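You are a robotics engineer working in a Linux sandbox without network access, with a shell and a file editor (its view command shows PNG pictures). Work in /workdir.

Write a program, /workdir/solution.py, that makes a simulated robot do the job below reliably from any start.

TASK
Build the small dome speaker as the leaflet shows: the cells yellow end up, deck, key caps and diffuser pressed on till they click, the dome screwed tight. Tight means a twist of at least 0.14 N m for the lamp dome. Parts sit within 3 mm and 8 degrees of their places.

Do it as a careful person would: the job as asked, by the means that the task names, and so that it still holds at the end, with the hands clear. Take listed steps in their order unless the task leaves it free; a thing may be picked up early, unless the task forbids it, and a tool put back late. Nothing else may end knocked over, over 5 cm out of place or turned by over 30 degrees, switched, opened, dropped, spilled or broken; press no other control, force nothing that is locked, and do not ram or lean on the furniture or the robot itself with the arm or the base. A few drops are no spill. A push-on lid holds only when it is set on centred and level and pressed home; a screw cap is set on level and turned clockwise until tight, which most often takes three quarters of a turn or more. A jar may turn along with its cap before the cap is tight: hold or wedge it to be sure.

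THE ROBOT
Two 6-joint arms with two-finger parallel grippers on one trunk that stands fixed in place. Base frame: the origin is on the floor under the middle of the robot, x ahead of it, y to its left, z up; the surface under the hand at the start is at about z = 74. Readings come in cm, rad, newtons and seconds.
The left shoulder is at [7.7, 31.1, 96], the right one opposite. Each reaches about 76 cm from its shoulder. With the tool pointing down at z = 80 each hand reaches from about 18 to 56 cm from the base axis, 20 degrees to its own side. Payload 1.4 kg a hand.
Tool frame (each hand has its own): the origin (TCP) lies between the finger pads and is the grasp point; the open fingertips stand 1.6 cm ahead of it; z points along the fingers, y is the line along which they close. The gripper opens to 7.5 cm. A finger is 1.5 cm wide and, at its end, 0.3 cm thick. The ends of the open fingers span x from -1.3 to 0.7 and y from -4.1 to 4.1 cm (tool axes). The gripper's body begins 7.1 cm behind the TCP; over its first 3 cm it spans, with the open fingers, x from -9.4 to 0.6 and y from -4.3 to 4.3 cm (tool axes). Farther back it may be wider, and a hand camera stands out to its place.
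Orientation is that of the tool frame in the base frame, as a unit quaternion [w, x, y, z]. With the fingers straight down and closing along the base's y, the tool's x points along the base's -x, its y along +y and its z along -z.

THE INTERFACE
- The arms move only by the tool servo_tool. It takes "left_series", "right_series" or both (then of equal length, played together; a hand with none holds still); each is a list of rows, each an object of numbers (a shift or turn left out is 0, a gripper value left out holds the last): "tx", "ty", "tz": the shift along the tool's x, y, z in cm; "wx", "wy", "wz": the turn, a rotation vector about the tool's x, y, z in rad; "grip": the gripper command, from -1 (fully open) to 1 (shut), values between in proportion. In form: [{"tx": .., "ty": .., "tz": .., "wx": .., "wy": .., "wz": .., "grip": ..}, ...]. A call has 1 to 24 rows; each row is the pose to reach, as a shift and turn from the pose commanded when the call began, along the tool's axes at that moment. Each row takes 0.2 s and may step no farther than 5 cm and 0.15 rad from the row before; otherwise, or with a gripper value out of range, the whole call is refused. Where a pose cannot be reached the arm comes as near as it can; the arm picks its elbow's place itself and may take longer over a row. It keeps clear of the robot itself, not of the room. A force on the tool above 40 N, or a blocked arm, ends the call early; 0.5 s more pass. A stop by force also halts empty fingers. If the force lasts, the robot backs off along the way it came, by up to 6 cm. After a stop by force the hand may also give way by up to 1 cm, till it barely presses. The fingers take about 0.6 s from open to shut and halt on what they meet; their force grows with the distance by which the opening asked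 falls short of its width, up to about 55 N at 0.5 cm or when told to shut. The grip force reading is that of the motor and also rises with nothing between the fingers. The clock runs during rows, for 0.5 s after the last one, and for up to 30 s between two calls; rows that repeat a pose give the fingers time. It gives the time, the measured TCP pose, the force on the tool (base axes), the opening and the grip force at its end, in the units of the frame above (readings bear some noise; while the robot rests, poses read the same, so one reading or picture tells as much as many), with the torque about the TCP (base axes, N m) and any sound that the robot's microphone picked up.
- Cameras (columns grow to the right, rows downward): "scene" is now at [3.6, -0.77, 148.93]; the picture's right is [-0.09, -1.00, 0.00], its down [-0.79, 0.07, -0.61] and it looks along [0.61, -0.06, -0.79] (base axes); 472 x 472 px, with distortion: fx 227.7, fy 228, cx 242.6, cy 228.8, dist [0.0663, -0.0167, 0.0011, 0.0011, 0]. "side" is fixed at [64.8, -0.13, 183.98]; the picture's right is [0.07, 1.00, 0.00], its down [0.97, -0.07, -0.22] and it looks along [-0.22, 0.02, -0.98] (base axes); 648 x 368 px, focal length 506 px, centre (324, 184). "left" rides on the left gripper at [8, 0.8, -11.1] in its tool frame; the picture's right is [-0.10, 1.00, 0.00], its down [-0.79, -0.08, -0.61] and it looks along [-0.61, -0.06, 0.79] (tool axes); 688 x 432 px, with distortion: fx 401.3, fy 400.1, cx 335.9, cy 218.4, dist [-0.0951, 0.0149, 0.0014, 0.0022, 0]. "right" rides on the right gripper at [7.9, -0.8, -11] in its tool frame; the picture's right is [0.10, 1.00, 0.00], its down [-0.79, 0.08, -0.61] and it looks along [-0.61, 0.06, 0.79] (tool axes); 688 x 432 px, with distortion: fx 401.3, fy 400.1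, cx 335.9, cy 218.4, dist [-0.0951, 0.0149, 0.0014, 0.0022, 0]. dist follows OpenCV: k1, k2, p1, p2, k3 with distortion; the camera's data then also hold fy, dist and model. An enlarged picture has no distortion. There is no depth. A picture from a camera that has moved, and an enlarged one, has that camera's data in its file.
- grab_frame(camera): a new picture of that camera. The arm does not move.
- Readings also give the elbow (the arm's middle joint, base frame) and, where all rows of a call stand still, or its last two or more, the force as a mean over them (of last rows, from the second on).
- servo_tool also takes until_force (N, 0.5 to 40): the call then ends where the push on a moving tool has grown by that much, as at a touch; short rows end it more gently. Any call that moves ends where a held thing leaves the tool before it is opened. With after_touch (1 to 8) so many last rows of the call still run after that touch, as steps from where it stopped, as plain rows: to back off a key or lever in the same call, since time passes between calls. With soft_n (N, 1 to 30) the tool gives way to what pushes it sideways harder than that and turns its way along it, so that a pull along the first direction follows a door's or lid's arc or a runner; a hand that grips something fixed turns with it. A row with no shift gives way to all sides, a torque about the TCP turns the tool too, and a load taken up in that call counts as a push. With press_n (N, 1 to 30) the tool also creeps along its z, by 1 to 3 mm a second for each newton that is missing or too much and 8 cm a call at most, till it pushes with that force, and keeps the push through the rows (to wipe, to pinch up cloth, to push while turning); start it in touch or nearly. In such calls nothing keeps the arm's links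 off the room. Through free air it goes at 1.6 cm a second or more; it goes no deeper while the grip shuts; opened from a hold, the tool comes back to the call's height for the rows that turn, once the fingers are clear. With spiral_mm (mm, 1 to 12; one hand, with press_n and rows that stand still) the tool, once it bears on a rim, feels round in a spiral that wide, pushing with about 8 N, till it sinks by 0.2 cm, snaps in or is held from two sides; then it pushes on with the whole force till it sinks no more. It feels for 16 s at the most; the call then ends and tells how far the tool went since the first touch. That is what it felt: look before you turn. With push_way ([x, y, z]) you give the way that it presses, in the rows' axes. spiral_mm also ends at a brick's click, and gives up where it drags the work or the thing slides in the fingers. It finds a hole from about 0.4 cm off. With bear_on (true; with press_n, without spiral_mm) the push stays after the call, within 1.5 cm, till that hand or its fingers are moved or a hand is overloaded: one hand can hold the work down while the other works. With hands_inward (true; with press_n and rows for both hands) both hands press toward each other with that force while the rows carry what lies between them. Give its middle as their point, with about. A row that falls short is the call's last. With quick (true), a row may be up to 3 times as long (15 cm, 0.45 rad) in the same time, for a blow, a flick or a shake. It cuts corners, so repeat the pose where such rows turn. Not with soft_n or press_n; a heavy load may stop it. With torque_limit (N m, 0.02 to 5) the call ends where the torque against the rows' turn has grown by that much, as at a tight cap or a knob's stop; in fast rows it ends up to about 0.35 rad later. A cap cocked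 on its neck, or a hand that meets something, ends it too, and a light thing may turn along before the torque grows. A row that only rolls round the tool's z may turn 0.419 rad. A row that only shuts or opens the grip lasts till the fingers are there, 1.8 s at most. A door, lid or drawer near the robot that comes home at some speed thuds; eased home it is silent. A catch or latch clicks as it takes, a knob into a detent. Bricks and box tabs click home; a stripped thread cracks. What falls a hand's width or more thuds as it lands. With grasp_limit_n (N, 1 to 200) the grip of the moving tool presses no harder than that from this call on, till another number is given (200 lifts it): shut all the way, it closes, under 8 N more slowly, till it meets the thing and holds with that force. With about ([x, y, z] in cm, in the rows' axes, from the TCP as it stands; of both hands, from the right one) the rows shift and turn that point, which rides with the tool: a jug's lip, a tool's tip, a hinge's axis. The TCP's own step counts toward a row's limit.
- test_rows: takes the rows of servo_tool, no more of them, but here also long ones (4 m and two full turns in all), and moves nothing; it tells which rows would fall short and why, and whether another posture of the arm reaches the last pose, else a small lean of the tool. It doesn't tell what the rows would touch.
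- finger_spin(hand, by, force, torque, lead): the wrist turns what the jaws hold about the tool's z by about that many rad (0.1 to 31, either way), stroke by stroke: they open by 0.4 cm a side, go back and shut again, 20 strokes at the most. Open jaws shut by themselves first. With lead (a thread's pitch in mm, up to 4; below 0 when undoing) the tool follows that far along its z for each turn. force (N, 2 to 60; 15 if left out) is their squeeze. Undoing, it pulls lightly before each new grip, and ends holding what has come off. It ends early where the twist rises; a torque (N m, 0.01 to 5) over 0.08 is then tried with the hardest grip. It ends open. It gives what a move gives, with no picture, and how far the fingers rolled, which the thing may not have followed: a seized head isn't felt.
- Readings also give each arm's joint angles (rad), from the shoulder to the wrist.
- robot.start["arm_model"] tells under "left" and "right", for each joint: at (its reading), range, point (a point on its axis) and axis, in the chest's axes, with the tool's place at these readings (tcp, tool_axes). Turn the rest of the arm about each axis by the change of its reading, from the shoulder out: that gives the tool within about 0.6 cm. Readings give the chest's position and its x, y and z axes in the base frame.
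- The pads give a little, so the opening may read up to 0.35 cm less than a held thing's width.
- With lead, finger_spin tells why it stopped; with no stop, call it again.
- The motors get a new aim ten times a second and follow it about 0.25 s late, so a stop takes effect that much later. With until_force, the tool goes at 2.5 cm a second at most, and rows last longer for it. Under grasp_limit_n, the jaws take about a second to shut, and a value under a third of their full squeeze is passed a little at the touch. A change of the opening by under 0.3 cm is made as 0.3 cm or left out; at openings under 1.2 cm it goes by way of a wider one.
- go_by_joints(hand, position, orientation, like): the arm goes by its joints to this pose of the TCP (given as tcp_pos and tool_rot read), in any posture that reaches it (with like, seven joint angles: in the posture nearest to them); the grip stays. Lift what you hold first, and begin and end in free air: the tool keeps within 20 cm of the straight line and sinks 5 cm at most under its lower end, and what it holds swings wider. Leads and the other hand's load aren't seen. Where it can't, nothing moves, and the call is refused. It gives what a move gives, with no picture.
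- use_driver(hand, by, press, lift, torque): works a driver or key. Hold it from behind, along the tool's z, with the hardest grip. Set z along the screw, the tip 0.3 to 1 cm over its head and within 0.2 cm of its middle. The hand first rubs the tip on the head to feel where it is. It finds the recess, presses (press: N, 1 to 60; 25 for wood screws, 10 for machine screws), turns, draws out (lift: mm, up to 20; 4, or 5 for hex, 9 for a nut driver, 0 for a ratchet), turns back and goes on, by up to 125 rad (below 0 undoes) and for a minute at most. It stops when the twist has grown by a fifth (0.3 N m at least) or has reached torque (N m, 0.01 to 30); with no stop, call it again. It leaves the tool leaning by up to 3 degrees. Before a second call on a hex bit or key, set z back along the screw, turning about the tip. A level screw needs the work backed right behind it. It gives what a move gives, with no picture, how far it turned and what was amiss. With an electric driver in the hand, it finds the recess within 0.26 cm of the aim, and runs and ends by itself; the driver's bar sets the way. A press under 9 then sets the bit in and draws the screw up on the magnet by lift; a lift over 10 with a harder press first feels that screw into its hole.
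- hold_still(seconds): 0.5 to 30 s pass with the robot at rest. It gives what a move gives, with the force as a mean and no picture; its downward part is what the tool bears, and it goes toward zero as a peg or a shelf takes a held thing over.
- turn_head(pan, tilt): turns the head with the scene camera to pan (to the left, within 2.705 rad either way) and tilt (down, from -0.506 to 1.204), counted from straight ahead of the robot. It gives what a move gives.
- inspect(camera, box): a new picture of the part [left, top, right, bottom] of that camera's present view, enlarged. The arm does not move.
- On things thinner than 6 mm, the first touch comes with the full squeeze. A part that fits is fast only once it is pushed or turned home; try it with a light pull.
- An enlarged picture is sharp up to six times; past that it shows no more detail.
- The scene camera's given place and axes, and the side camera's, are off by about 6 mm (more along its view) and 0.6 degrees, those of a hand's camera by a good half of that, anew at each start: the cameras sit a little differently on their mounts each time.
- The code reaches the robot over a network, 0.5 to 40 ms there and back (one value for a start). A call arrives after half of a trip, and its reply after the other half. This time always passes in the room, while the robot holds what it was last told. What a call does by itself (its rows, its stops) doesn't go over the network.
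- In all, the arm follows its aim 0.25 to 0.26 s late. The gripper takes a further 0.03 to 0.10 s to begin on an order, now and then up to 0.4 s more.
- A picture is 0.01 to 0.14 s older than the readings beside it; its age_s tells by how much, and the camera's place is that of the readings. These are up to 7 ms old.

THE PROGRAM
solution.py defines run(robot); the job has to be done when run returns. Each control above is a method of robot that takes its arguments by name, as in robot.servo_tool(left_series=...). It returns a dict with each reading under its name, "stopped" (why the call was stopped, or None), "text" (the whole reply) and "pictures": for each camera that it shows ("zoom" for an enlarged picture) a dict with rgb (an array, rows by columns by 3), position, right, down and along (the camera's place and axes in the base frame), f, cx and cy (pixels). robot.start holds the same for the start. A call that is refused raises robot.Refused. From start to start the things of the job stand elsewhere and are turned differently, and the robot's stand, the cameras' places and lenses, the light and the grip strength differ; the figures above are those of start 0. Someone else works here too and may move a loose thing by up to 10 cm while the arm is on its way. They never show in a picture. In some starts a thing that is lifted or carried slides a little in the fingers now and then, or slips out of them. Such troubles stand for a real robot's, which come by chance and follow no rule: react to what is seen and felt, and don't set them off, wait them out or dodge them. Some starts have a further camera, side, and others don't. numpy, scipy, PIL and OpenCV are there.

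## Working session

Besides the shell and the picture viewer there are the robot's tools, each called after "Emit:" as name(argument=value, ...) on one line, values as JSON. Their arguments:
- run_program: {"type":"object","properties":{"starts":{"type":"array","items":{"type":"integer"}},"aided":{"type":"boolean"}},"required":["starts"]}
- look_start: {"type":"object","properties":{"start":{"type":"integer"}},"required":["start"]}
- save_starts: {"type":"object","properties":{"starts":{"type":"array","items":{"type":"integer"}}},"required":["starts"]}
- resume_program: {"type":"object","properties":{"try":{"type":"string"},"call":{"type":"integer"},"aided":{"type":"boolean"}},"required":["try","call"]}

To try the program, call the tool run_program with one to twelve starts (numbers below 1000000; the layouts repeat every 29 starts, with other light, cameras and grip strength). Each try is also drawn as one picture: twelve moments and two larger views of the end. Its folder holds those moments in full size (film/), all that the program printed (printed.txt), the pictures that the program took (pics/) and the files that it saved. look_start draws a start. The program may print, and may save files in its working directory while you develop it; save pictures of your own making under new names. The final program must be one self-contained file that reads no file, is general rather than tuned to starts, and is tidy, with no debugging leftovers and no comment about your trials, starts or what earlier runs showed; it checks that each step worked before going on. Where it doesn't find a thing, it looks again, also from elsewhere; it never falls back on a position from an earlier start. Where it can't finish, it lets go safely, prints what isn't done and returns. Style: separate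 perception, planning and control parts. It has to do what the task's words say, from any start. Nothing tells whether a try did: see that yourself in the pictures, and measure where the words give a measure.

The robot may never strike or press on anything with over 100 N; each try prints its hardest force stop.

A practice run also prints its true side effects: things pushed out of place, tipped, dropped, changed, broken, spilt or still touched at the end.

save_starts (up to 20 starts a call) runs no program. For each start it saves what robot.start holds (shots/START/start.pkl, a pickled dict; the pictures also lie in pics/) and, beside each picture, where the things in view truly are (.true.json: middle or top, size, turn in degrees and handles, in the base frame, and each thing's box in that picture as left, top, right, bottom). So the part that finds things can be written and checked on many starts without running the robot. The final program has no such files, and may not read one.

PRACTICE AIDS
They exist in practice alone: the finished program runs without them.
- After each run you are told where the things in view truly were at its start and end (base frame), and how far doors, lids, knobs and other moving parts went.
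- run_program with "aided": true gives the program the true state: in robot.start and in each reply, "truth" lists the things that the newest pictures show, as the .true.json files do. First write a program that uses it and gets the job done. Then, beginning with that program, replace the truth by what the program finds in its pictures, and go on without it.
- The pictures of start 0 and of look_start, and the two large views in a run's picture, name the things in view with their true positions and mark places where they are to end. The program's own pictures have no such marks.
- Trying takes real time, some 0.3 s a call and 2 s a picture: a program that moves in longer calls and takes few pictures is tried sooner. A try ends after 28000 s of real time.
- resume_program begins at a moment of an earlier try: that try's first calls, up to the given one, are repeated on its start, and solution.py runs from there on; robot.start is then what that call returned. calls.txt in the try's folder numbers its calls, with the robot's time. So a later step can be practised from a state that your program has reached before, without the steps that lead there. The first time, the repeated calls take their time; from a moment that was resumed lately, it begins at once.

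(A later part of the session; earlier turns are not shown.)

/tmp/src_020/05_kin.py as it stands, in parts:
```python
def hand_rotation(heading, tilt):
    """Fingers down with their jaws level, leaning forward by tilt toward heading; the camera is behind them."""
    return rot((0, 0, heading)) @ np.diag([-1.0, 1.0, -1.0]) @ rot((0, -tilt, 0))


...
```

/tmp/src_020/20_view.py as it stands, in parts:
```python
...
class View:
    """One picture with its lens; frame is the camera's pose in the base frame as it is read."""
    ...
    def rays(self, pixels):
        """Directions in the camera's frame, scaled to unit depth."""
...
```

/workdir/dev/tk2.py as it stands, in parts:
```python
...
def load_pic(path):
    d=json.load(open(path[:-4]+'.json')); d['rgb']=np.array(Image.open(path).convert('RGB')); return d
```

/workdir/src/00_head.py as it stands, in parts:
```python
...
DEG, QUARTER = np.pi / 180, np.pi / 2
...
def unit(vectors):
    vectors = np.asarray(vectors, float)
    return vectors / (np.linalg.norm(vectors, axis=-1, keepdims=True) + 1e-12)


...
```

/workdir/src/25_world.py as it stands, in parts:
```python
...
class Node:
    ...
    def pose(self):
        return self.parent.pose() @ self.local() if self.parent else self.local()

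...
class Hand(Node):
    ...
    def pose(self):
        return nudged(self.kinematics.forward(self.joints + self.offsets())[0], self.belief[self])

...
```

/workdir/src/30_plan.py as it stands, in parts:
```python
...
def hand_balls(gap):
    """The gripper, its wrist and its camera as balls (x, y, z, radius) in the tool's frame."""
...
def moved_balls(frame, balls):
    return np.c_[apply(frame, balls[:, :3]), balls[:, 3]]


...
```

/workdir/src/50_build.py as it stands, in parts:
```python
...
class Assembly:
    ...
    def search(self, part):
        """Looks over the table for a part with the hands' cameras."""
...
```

```bash
cd /workdir && for s in 6 13; do echo == $s; awk '/FAULT/{f=1} f' runs/021_start$s/log.txt | grep -E "TEXT|TROUBLE|find|righting|clearing" | head -22 | cut -c1-250; done; python3 dev/fall2.py 021 2 cell 40 54 61 76 84 92; cp /tmp/m.png /tmp/m1.png; python3 dev/fall2.py 021 0 cell 34 42 
```

```text
== 6
[114 132s] TROUBLE the cell slipped out of the fingers
[130 148s] find cell True [48.76  7.54 75.09] 150 [-0.86  0.5  -0.  ] [([48.4, 8.3, 75.3], 90), ([49.7, 2.2, 76.1], 0)]
[138 163s] find cell True [52.77  7.74 75.  ] 157 [-0.92  0.39 -0.  ] [([52.2, 8.6, 75.3], 90), ([49.7, 2.2, 76.1], 0)]
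[139 163s] clearing cell [-0.92  0.39 -0.  ] ('[52.7   7.58 75.99] h67 t10', '[28.84 20.07 75.67] h-24 t10', np.float64(3.45))
[180 204s] find cell True [28.92 19.84 74.69] 66 [ 0.4   0.91 -0.  ] [([28.6, 20.0, 74.9], 90), ([49.7, 2.2, 76.1], 0)]
[181 204s] righting cell ('[29.29 20.52 75.5 ] h67 t-39', '[28.3  19.49 76.18] h36 t46', 5.458222179722192)
[204 236s] TEXT servo_tool left hand out of reach, approached as far as the arm can: row 15 (row 15: the arm would meet the robot's body; short by 0.0 cm and 0.052 rad)
[204 236s] TROUBLE the left hand was stopped on its way
[242 279s] find cell True [28.62 20.39 75.09] -114 [-0.4  -0.92  0.  ] [([28.5, 20.6, 74.9], 90), ([49.7, 2.2, 76.1], 0)]
[243 279s] clearing cell [-0.4  -0.92  0.  ] ('[28.89 20.24 75.96] h-24 t-10', '[29.16 19.93 75.6 ] h-24 t-10', np.float64(3.45))
[280 314s] find cell True [29.05 20.   75.07] -113 [-0.39 -0.92 -0.  ] [([29.0, 20.2, 74.9], 90), ([49.7, 2.2, 76.1], 0)]
[281 314s] righting cell ('[28.88 19.2  75.85] h-113 t-39', '[28.3  19.49 76.31] h36 t46', 5.458222179722192)
[310 351s] TEXT servo_tool left hand out of reach, approached as far as the arm can: row 3 (row 3: the arm would meet the robot's body; short by 0.1 cm and 0.105 rad)
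[310 351s] TROUBLE the left hand was stopped on its way
[348 393s] find cell True [28.63 20.46 75.06] -113 [-0.39 -0.92 -0.  ] [([28.5, 20.7, 74.9], 90), ([49.7, 2.2, 76.1], 0)]
[349 393s] clearing cell [-0.39 -0.92 -0.  ] ('[28.8  20.39 76.04] h-23 t-10', '[29.16 19.93 75.5 ] h-24 t-10', np.float64(3.45))
[386 428s] find cell True [29.06 19.96 75.07] -113 [-0.4  -0.92 -0.  ] [([29.0, 20.3, 74.9], 90), ([49.7, 2.2, 76.1], 0)]
[387 428s] righting cell ('[28.89 19.17 75.85] h-114 t-39', '[28.3  19.49 76.21] h36 t46', 5.458222179722192)
[410 461s] TEXT servo_tool left hand out of reach, approached as far as the arm can: row 4 (row 4: the arm would meet the robot's body; short by 0.1 cm and 0.122 rad)
[410 461s] TROUBLE the left hand was stopped on its way
[447 504s] find cell True [28.82 20.38 75.06] -114 [-0.41 -0.91  0.  ] [([28.7, 20.6, 74.9], 90), ([49.7, 2.2, 76.1], 0)]
[448 504s] clearing cell [-0.41 -0.91  0.  ] ('[29.09 20.23 75.92] h-24 t-10', '[29.16 19.93 75.41] h-24 t-10', np.float64(3.45))
== 13
[134 164s] TEXT servo_tool heard: thud, thud
[135 165s] TROUBLE the cell slipped out of the fingers
[152 182s] find cell True [22.17 15.18 75.09] 119 [-0.49  0.87 -0.  ] [([44.7, 12.7, 76.1], 0), ([23.7, 15.0, 74.9], 90)]
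[161 199s] find cell True [21.94 14.9  75.11] 120 [-0.5   0.86 -0.  ] [([44.7, 12.7, 76.1], 0), ([23.7, 15.0, 74.9], 90)]
[162 199s] clearing cell [-0.5   0.86 -0.  ] ('[22.08 15.01 76.12] h30 t-10', '[29.16 19.93 76.11] h-24 t-10', np.float64(3.45))
[200 239s] find cell True [29.34 19.93 75.21] 66 [ 0.4   0.92 -0.  ] [([44.7, 12.7, 76.1], 0), ([31.0, 19.6, 74.9], 90)]
[201 239s] righting cell ('[29.6  20.66 76.21] h67 t-39', '[28.3  19.49 77.18] h36 t46', 5.458222179722192)
[222 269s] TEXT servo_tool left hand out of reach, approached as far as the arm can: row 16 (row 16: the arm would meet the robot's body; short by 0.3 cm and 0.105 rad)
[222 269s] TROUBLE the left hand was stopped on its way
[260 313s] find cell True [29.54 20.28 75.28] -114 [-0.4  -0.92 -0.  ] [([44.7, 12.7, 76.1], 0), ([31.2, 20.1, 74.9], 90)]
[261 313s] clearing cell [-0.4  -0.91 -0.  ] None
[261 313s] TROUBLE the cell is out of reach
[283 342s] find cell True [29.52 20.26 75.28] -114 [-0.41 -0.91 -0.  ] [([44.7, 12.7, 76.1], 0), ([31.2, 20.1, 74.9], 90)]
[284 342s] clearing cell [-0.41 -0.91 -0.  ] None
[284 342s] TROUBLE the cell is out of reach
[308 375s] find cell True [29.37 21.26 75.3 ] -116 [-0.43 -0.9  -0.  ] [([44.7, 12.7, 76.1], 0), ([31.2, 20.1, 74.9], 90)]
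[309 375s] clearing cell [-0.43 -0.9  -0.  ] None
[309 375s] TROUBLE the cell is out of reach
[334 409s] find cell True [29.56 20.18 75.18] -113 [-0.39 -0.92 -0.  ] [([44.7, 12.7, 76.1], 0), ([31.2, 20.1, 74.9], 90)]
[335 409s] clearing cell [-0.39 -0.92 -0.  ] None
[335 409s] TROUBLE the cell is out of reach
[360 443s] find cell True [29.46 21.15 75.27] -116 [-0.44 -0.9  -0.  ] [([44.7, 12.7, 76.1], 0), ([31.2, 20.1, 74.9], 90)]
40 3.3s [1067. 1067.]
   [ 25.15 -20.63  75.06] axis [ 0.39 -0.92 -0.02] merit 0.55 sc 0.56 col 0.74 n 72
   [ 24.87 -19.93  75.06] axis [-0.4   0.91  0.04] merit 0.40 sc 0.47 col 0.63 n 84
   [ 24.1  -20.18  74.77] axis [-0.81 -0.58 -0.  ] merit 0.22 sc 0.24 col 0.67 n 39
   [ 25.27 -21.28  75.26] axis [ 0.36 -0.93  0.02] merit 0.18 sc 0.29 col 0.45 n 69
54 3.7s [1063.5 1063.5]
   [ 29.16 -19.15  75.3 ] axis [-0.34  0.94 -0.06] merit 0.38 sc 0.53 col 0.52 n 133
   [ 29.36 -19.82  75.38] axis [ 0.39 -0.92 -0.  ] merit 0.23 sc 0.42 col 0.38 n 128
   [ 29.48 -18.95  74.7 ] axis [-0.2   0.98 -0.04] merit 0.18 sc 0.26 col 0.48 n 132
   [ 28.9  -20.19  75.57] axis [ 0.19 -0.98 -0.02] merit 0.09 sc 0.15 col 0.40 n 144
61 0.0s [1068.2 1068.2]
76 0.0s [1063.5 1063.5]
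84 3.7s [1064. 1064.]
   [ 29.42 -18.64  75.27] axis [-0.35  0.94 -0.05] merit 0.40 sc 0.54 col 0.54 n 132
   [ 29.59 -19.31  75.31] axis [ 0.41 -0.91 -0.02] merit 0.24 sc 0.39 col 0.42 n 126
   [ 29.64 -18.54  74.92] axis [-0.15  0.99  0.02] merit 0.16 sc 0.22 col 0.52 n 133
   [ 29.54 -18.44  75.04] axis [-0.8   0.6   0.01] merit 0.09 sc 0.14 col 0.44 n 138
92 3.8s [1061.1 1061.1]
   [ 29.44 -18.66  75.26] axis [-0.33  0.94 -0.04] merit 0.39 sc 0.49 col 0.58 n 133
   [ 29.45 -18.66  75.26] axis [-0.33  0.94 -0.04] merit 0.33 sc 0.41 col 0.58 n 133
   [ 29.61 -19.33  75.34] axis [ 0.41 -0.91 -0.02] merit 0.25 sc 0.39 col 0.45 n 130
   [ 29.82 -18.42  74.64] axis [-0.17  0.99  0.01] merit 0.17 sc 0.23 col 0.55 n 130
34 0.0s [989.3 989.3]
42 0.0s [989.3 989.3]
```

View /tmp/m1.png

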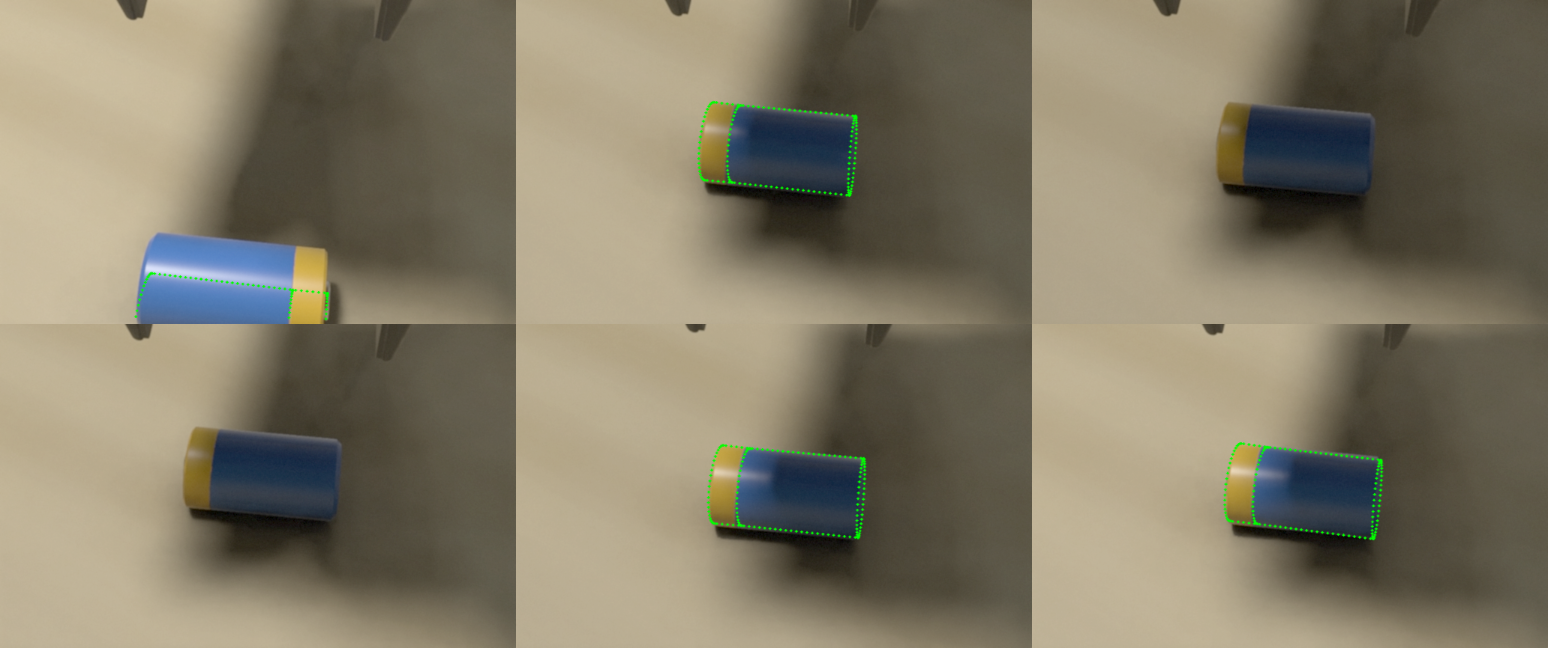

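View /tmp/m.png

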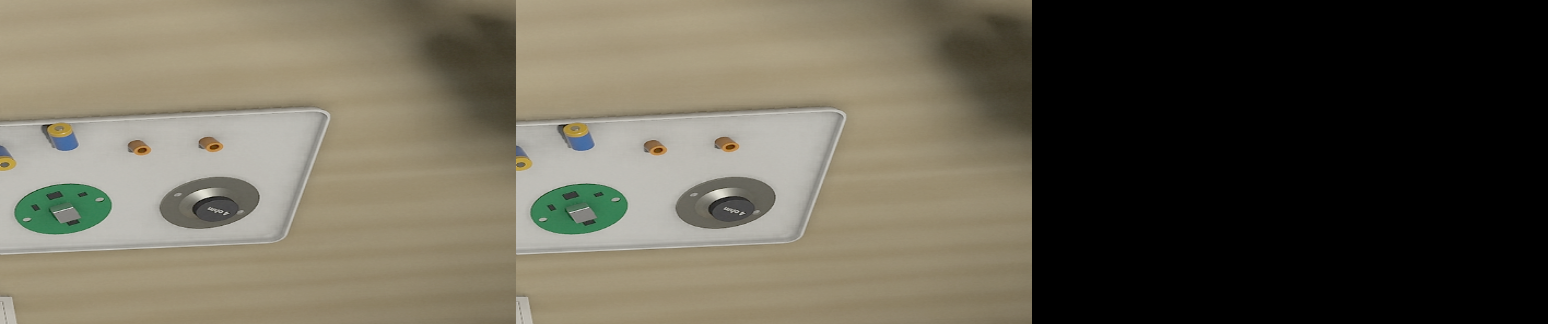

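```bash
cd /workdir && cat > dev/trunk.py <<'E'
exec(open('/workdir/dev/tk2.py').read())
import re
B=hand_balls(3.0); B=B[B[:,3]>0]
def d(tool):
    b=moved_balls(tool,B); r=np.hypot(b[:,0],b[:,1])-b[:,3]; i=r.argmin(); return r[i],b[i]
print('fail',d(pose((28.3,19.49,78.4),hand_rotation(36*DEG,46*DEG))))
L=[]
for f in glob.glob('/workdir/runs/0[12]*_start*/log.txt'):
    for l in open(f):
        m=re.search(r'travel (\w) \[(.*?)\] h(\S+) t(\S+)',l)
        if m:
            t=pose([float(x) for x in m[2].split()],hand_rotation(float(m[3])*DEG,float(m[4])*DEG)); r,b=d(t); L.append((r,b,f[14:25],l.strip()[:70]))
L.sort(key=lambda x:x[0]); print(len(L))
for x in L[:14]+L[14:400:40]: print('%.1f'%x[0],*x[1:])
E
python3 dev/trunk.py; grep -h "righting" runs/021_*/log.txt | grep -v cell | cut -c1-150; grep -h -c "meet the robot" runs/0[12]*/log.txt | paste -sd' '; awk '$1>=200 && $1<=205' runs/021_start6/steps.txt | cut -c1-150
```

```text
fail (np.float64(15.962088892277109), array([16.81, 11.14, 98.24,  4.2 ]))
4135
3.4 [ 6.34 -0.94 98.93  3.  ] 015_start7/ [254 305s] travel r [19.91 -0.79 92.66] h4 t30 miss [ 0.16  0.07 -0.01
3.4 [ 6.33  1.15 98.94  3.  ] 015_start7/ [177 219s] travel l [19.9   1.   92.67] h-4 t30 miss [-0.05  0.12 -0.1
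3.8 [ 6.74 -0.56 99.38  3.  ] 015_start9/ [213 259s] travel r [20.31 -0.18 93.11] h5 t30 miss [ 0.1  -0.01 -0.08
3.9 [ 6.73  1.32 99.37  3.  ] 015_start9/ [139 174s] travel l [20.3   1.41 93.1 ] h-3 t30 miss [ 0.17 -0.04  0.0
6.6 [ 5.09 -8.14 94.65  3.  ] 015_start9/ [187 229s] travel r [18.92 -3.96 90.83] h20 t40 miss [ 0.1   0.04 -0.0
6.7 [ 4.61 -8.5  94.2   3.  ] 015_start7/ [225 274s] travel r [18.51 -4.56 90.38] h19 t40 miss [0.19 0.06 0.1 ] 
6.8 [ 4.58  8.71 94.21  3.  ] 015_start7/ [150 190s] travel l [18.48  4.77 90.39] h-19 t40 miss [-0.03  0.04  0.
7.1 [ 4.84  8.86 94.64  3.  ] 015_start9/ [112 144s] travel l [18.81  5.16 90.82] h-18 t40 miss [ 0.14 -0.03  0.
8.4 [ 10.39  -4.66 103.51   3.  ] 021_start3/ [110 145s] travel r [22.47 -2.47 94.99] h14 t20 miss [ 0.08 -0.05 -0.0
8.4 [ 10.5    4.45 103.17   3.  ] 017_start14 [69 90s] travel l [22.58  2.26 94.65] h-14 t20 miss [-0.12  0.03  0.08
8.5 [ 10.62  -4.4  103.05   3.  ] 015_start7/ [206 254s] travel r [22.7  -2.21 94.53] h14 t20 miss [ 0.24 -0.07 -0.0
8.5 [ 10.46  -4.79 103.06   3.  ] 016_start5/ [78 102s] travel r [22.54 -2.6  94.54] h14 t20 miss [0.19 0.12 0.03] g
8.5 [ 10.7    4.34 103.26   3.  ] 018_start11 [69 90s] travel l [22.78  2.15 94.74] h-14 t20 miss [-0.13 -0.1   0.06
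8.6 [ 10.64   4.52 103.5    3.  ] 016_start9/ [75 98s] travel l [22.72  2.33 94.98] h-14 t20 miss [0.1  0.03 0.01] g
8.6 [ 10.59   4.64 103.68   3.  ] 015_start9/ [77 96s] travel l [22.67  2.45 95.16] h-14 t20 miss [ 0.08  0.12 -0.1 
8.8 [ 10.99   4.26 103.25   3.  ] 021_start2/ [67 88s] travel l [23.07  2.07 94.73] h-14 t20 miss [ 0.01  0.12 -0.1 
13.7 [ 16.51   2.59 102.13   3.  ] 020_start8/ [187 200s] travel l [24.86  4.78 89.93] h20 t-0 miss [-0.06  0.15  0.1
16.8 [ 19.67   1.78 100.15   3.  ] 013_start2/ [500 488s] travel r [28.88  0.8  88.42] h-11 t3 miss [-0.11  0.05  0.6
17.7 [ 19.86  -5.98 100.94   3.  ] 020_start0/ [758 744s] travel r [28.43 -1.96 89.37] h30 t4 miss [0.08 0.05 0.2 ] g
18.5 [ 15.52 -14.86 105.35   3.  ] 021_start0/ [406 493s] travel r [ 23.21 -23.4   95.79] h-44 t15 miss [0.28 0.05 0.
18.9 [ 21.1    5.79 109.47   3.  ] 015_start9/ [131 165s] travel l [29.07  2.46 97.27] h-28 t-0 miss [-0.34 -0.14  0.
19.2 [17.84 10.75 98.78  1.6 ] 020_start12 [69 86s] travel l [23.5   9.72 91.67] h-49 t35 miss [ 0.36  0.28 -0.09
19.3 [17.68 11.18 98.95  1.6 ] 016_start4/ [66 86s] travel l [23.34 10.15 91.84] h-49 t35 miss [-0.14  0.07  0.2 
19.7 [ 22.46  -3.3  101.6    3.  ] 020_start3/ [757 725s] travel r [32.24 -0.96 90.54] h18 t7 miss [0.2  0.04 0.34] g
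[417 426s] righting spacer ('[28.53 19.33 75.65] h-115 t-39', '[28.88 21.04 75.41] h-83 t43', 7.775499267702613)
[726 711s] righting yellow key cap ('[ 29.46 -20.81  76.04] h113 t30', '[ 29.61 -19.18  75.78] h54 t-41', 18.900256358815025)
[679 689s] righting red key cap ('[ 28.88 -19.26  75.84] h-66 t27', '[ 29.51 -19.31  75.91] h54 t-35', 28.35038453822254)
[751 766s] righting red key cap ('[ 29.5  -20.52  75.97] h113 t27', '[ 29.51 -19.3   75.92] h54 t-35', 28.35038453822254)
0 0 0 0 0 0 0 0 0 0 0 0 0 0 0 0 0 0 0 0 0 0 0 0 0 0 0 0 0 0 0 0 0 0 0 0 0 0 0 0 0 0 0 0 0 0 0 0 0 0 0 0 0 0 0 0 0 0 0 0 0 0 0 0 0 0 1 1 0 0 10 0 0
200 l 1 read [29.14 20.55 76.23] lag [ 0.02  0.02 -0.12] [ 0.12  0.14 -0.04] F [-0.3  0.6  0.1] T [0.   0.02 0.01] gap 1.69
201 l 4 read [29.28 20.55 78.63] lag [ 0.16  0.02 -0.42] [ 0.22 -0.08  0.07] F [ 0.   0.  -1.1] T [ 0.01 -0.03 -0.03] gap 1.69
203 l 1 read [29.3  20.56 79.87] lag [-0.02  0.08 -0.31] [-0.18  0.11 -0.32] F [-0.4  0.8 -1.2] T [-0.01 -0.06  0.04] gap 1.69
204 l 17 read [27.93 20.33 80.89] lag [0. 0. 0.] [0. 0. 0.] F [ 1.8 -0.3 -1.1] T [0.   0.04 0.  ] gap 1.69
205 l 1 read [27.94 20.33 80.89] lag [0.01 0.   0.  ] [0. 0. 0.] F [-0.1 -0.8 -0.2] T [0.   0.05 0.01] gap 1.69
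```

```bash
cd /workdir && ls runs/021_start6/film; python3 -c "
from PIL import Image;import glob
f=sorted(glob.glob('runs/021_start6/film/*.png'));im=Image.open(f[2]);print(im.size);im.save('/tmp/m.png')"
```

```text
00_0s.png
01_44s.png
02_88s.png
03_129s.png
04_202s.png
05_286s.png
06_443s.png
07_610s.png
08_754s.png
09_888s.png
10_1098s.png
11_1256s.png
(640, 400)
```

View /workdir/start0/pics/000_side.png

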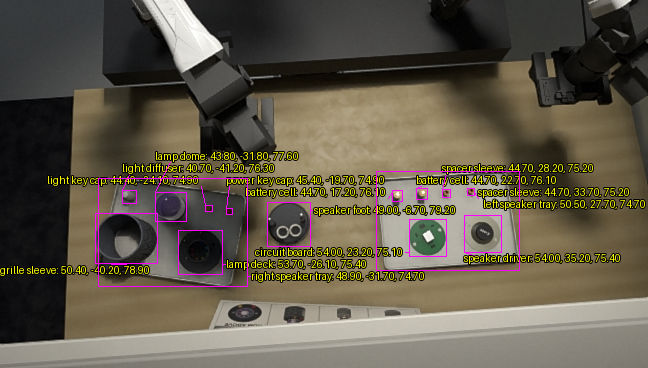

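View /tmp/m.png

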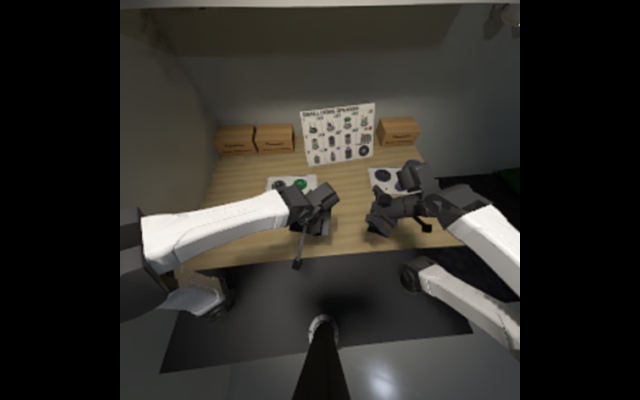

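```bash
cd /workdir && python3 -c "
from PIL import Image
a=Image.open('shots/0/pics/000_scene.png').convert('RGB').resize((944,944)).crop((0,400,944,944)).point(lambda v:255*(v/255)**.5);b=Image.open('shots/0/pics/000_side.png').convert('RGB').resize((1296,736)).crop((0,0,1296,300)).point(lambda v:255*(v/255)**.5)
im=Image.new('RGB',(1296,844));im.paste(b,(0,0));im.paste(a,(0,300));im.save('/tmp/m.png')"
```

```text
(no output)
```

View /tmp/m.png

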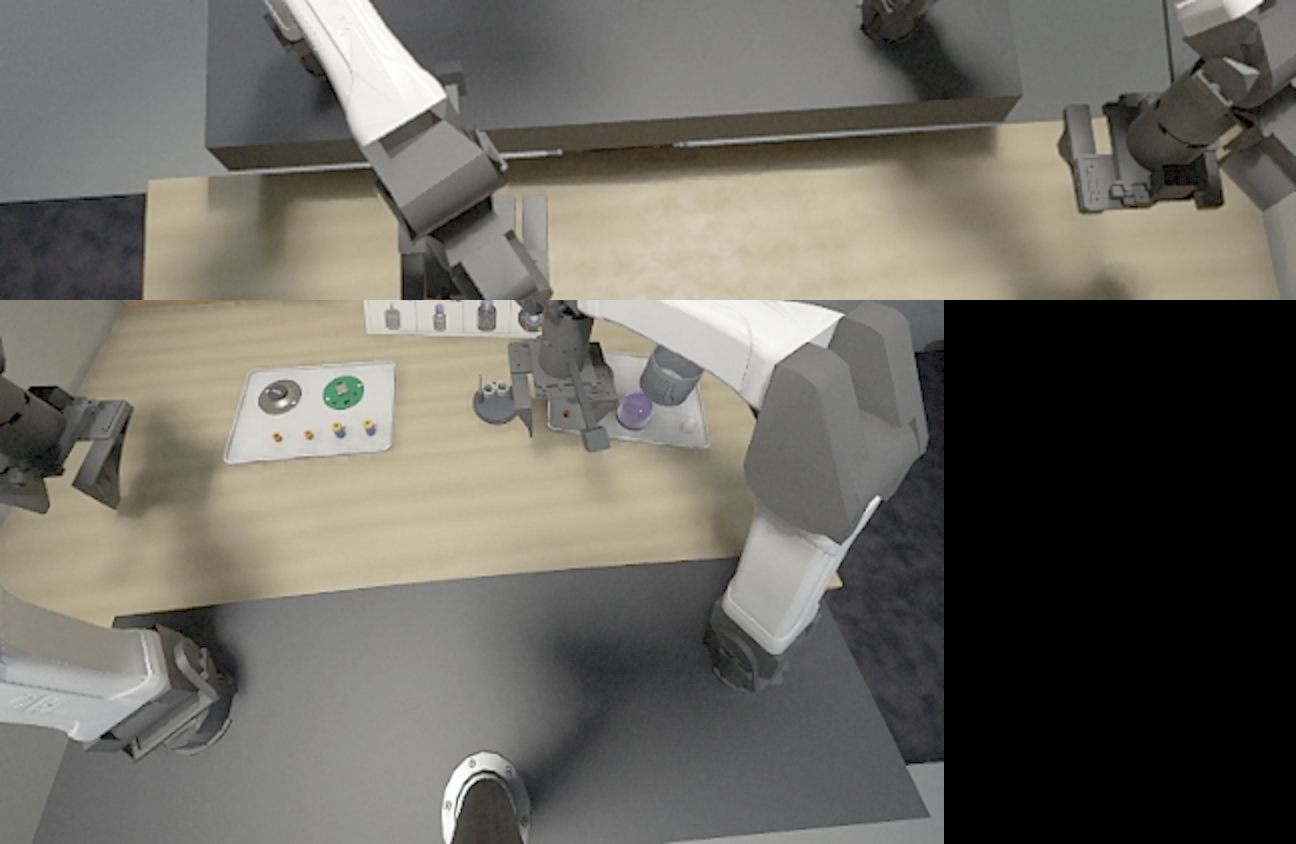

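```bash
cd /workdir && cat > /tmp/tri.py <<'E'
exec(open('/workdir/dev/tk2.py').read())
a=View(load_pic('/workdir/shots/0/pics/000_scene.png')); b=View(load_pic('/workdir/shots/0/pics/000_side.png'))
def ray(v,p): return v.frame[:3,3],unit(v.frame[:3,:3]@v.rays(np.array(p,float)))
def tri(r,s):
    t=np.linalg.lstsq(np.c_[r[1],-s[1]],s[0]-r[0],rcond=None)[0]; return r[0]+t[0]*r[1],s[0]+t[1]*s[1]
print(tri(ray(a,(115/2,(616+100)/2)),ray(b,(1021/2,96/2))))
o,d=ray(b,(205/2,147/2))
for z in (80,83,86,89): print(o+d*(z-o[2])/d[2])
import re
B=hand_balls(7.5); L=[]
def dd(t):
    x=moved_balls(t,B); return (np.hypot(np.maximum(x[:,0]-15,0),np.maximum(x[:,2]-83,0))-x[:,3]).min()
for f in glob.glob('/workdir/runs/0[12]*_start*/log.txt'):
    for l in open(f):
        m=re.search(r'travel (\w) \[(.*?)\] h(\S+) t(\S+)',l)
        if m: L.append((dd(pose([float(x) for x in m[2].split()],hand_rotation(float(m[3])*DEG,float(m[4])*DEG))),f[14:25],l.strip()[:70]))
L.sort(key=lambda x:x[0])
for x in L[:8]+L[8:100:10]: print('%.1f'%x[0],*x[1:])
print(dd(pose((27.93,20.33,80.89),hand_rotation(38*DEG,41*DEG))))
E
python3 /tmp/tri.py
```

```text
(array([17.55, 40.57, 87.49]), array([17.11, 41.94, 88.31]))
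[ 12.81 -45.68  80.  ]
[ 14.31 -44.37  83.  ]
[ 15.81 -43.05  86.  ]
[ 17.31 -41.74  89.  ]
1.6 021_start13 [160 199s] travel l [21.5  16.45 81.61] h-63 t20 miss [0.18 0.16 0.06]
2.6 021_start6/ [886 994s] travel l [28.39 19.29 78.37] h-114 t-39 miss [0.01 0.03 0.2
2.6 021_start1/ [422 442s] travel l [28.53 19.33 77.61] h-115 t-39 miss [-0.07  0.11  
2.7 021_start6/ [1082 1211s] travel l [28.38 19.35 78.27] h-113 t-39 miss [-0.15  0.07
2.9 021_start2/ [211 257s] travel r [ 28.69 -19.28  77.72] h114 t-38 miss [0.02 0.1  0
2.9 021_start13 [241 290s] travel l [28.71 19.32 78.71] h-114 t-37 miss [ 0.01 -0.    
2.9 021_start6/ [629 704s] travel l [28.71 19.32 77.58] h-114 t-38 miss [ 0.05 -0.03  
2.9 021_start6/ [428 482s] travel l [28.72 19.34 77.65] h-114 t-39 miss [-0.05  0.18  
2.9 021_start6/ [689 775s] travel l [28.62 19.29 78.17] h-113 t-39 miss [ 0.01 -0.16  
3.2 020_start1/ [748 734s] travel r [ 27.75 -20.49  80.6 ] h24 t20 miss [-0.08  0.11 -
3.5 021_start6/ [1037 1160s] travel l [27.94 20.83 80.87] h-23 t20 miss [-0.03  0.02  
3.6 021_start7/ [677 689s] travel r [ 27.71 -20.5   80.99] h24 t20 miss [0.12 0.04 0.0
3.7 021_start2/ [269 317s] travel r [ 27.71 -20.59  81.11] h23 t20 miss [ 0.09  0.01 -
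3.9 021_start6/ [279 314s] travel l [28.01 20.36 81.2 ] h-24 t20 miss [ 0.04  0.02 -0.
4.3 021_start13 [484 612s] travel l [28.22 20.86 81.61] h-22 t20 miss [ 0.14 -0.02  0.
4.6 020_start8/ [299 295s] travel l [21.42  8.33 88.34] h-60 t4 miss [-0.04  0.06  0.3
4.8 013_start4/ [216 249s] travel l [27.63 20.64 82.21] h-23 t20 miss [ 0.44  0.1  -0.
5.0 021_start7/ [684 705s] travel r [ 28.88 -19.26  77.77] h-66 t27 miss [0.14 0.12 0.
-1.225258283759449
```

```bash
cd /workdir && sed -i 's/x\[:,0\]-15,0/x[:,0]-17.3,0/; s/x\[:,2\]-83,0/x[:,2]-88,0/; s/0\[12\]\*_start/01[6789]*_start/' /tmp/tri.py && python3 /tmp/tri.py | tail -20
```

```text
[ 17.31 -41.74  89.  ]
-0.2 019_start0/ [164 194s] travel l [27.76 20.58 82.25] h-23 t20 miss [0.15 0.07 0.28]
0.6 019_start0/ [639 627s] travel r [ 26.   -20.09  83.09] h4 t20 miss [ 0.16 -0.31 -0
0.7 018_start7/ [53 73s] travel r [29.05  2.48 86.06] h-40 t33 miss [0.02 0.13 0.15] g
0.7 018_start8/ [55 74s] travel r [21.44  8.3  85.63] h-20 t24 miss [-0.07 -0.06  0.18
0.8 019_start0/ [611 599s] travel r [ 28.91 -20.06  78.74] h30 t4 miss [0.01 0.1  0.2 
1.5 016_start7/ [54 74s] travel r [28.73  1.89 85.77] h-30 t28 miss [-0.09  0.08  0.26
1.7 019_start0/ [643 633s] travel r [ 28.77 -19.99  78.91] h40 t3 miss [0.11 0.07 0.16
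1.9 019_start0/ [133 163s] travel l [28.78 20.19 79.89] h-40 t5 miss [0.06 0.03 0.07] 
2.0 019_start0/ [168 198s] travel l [28.94 20.12 80.32] h-30 t4 miss [ 0.16 -0.05  0.1
3.9 018_start3/ [72 92s] travel l [23.48 10.01 91.57] h-49 t35 miss [0.25 0.07 0.21] g
4.0 019_start0/ [72 90s] travel l [23.42  9.95 91.83] h-49 t35 miss [ 0.21  0.27 -0.06
4.1 018_start6/ [62 76s] travel l [23.51  9.87 91.9 ] h-49 t35 miss [0.31 0.22 0.06] g
5.9 018_start8/ [82 108s] travel l [24.3  16.35 94.73] h-85 t20 miss [ 0.11 -0.15  0.0
6.4 017_start35 [569 550s] travel r [29.3   0.22 88.37] h139 t5 miss [-0.05 -0.04  0.3
6.8 017_start16 [73 96s] travel l [22.98  2.07 94.54] h-14 t20 miss [ 0.1   0.14 -0.06
6.9 019_start0/ [77 96s] travel l [22.94  2.3  94.79] h-14 t20 miss [-0.04  0.12 -0.03
7.0 018_start2/ [70 87s] travel l [23.13  2.07 94.71] h-14 t20 miss [ 0.    0.2  -0.09
7.2 017_start35 [515 498s] travel r [32.44 -0.91 88.82] h-22 t19 miss [-0.13 -0.06  0.
-3.0
```

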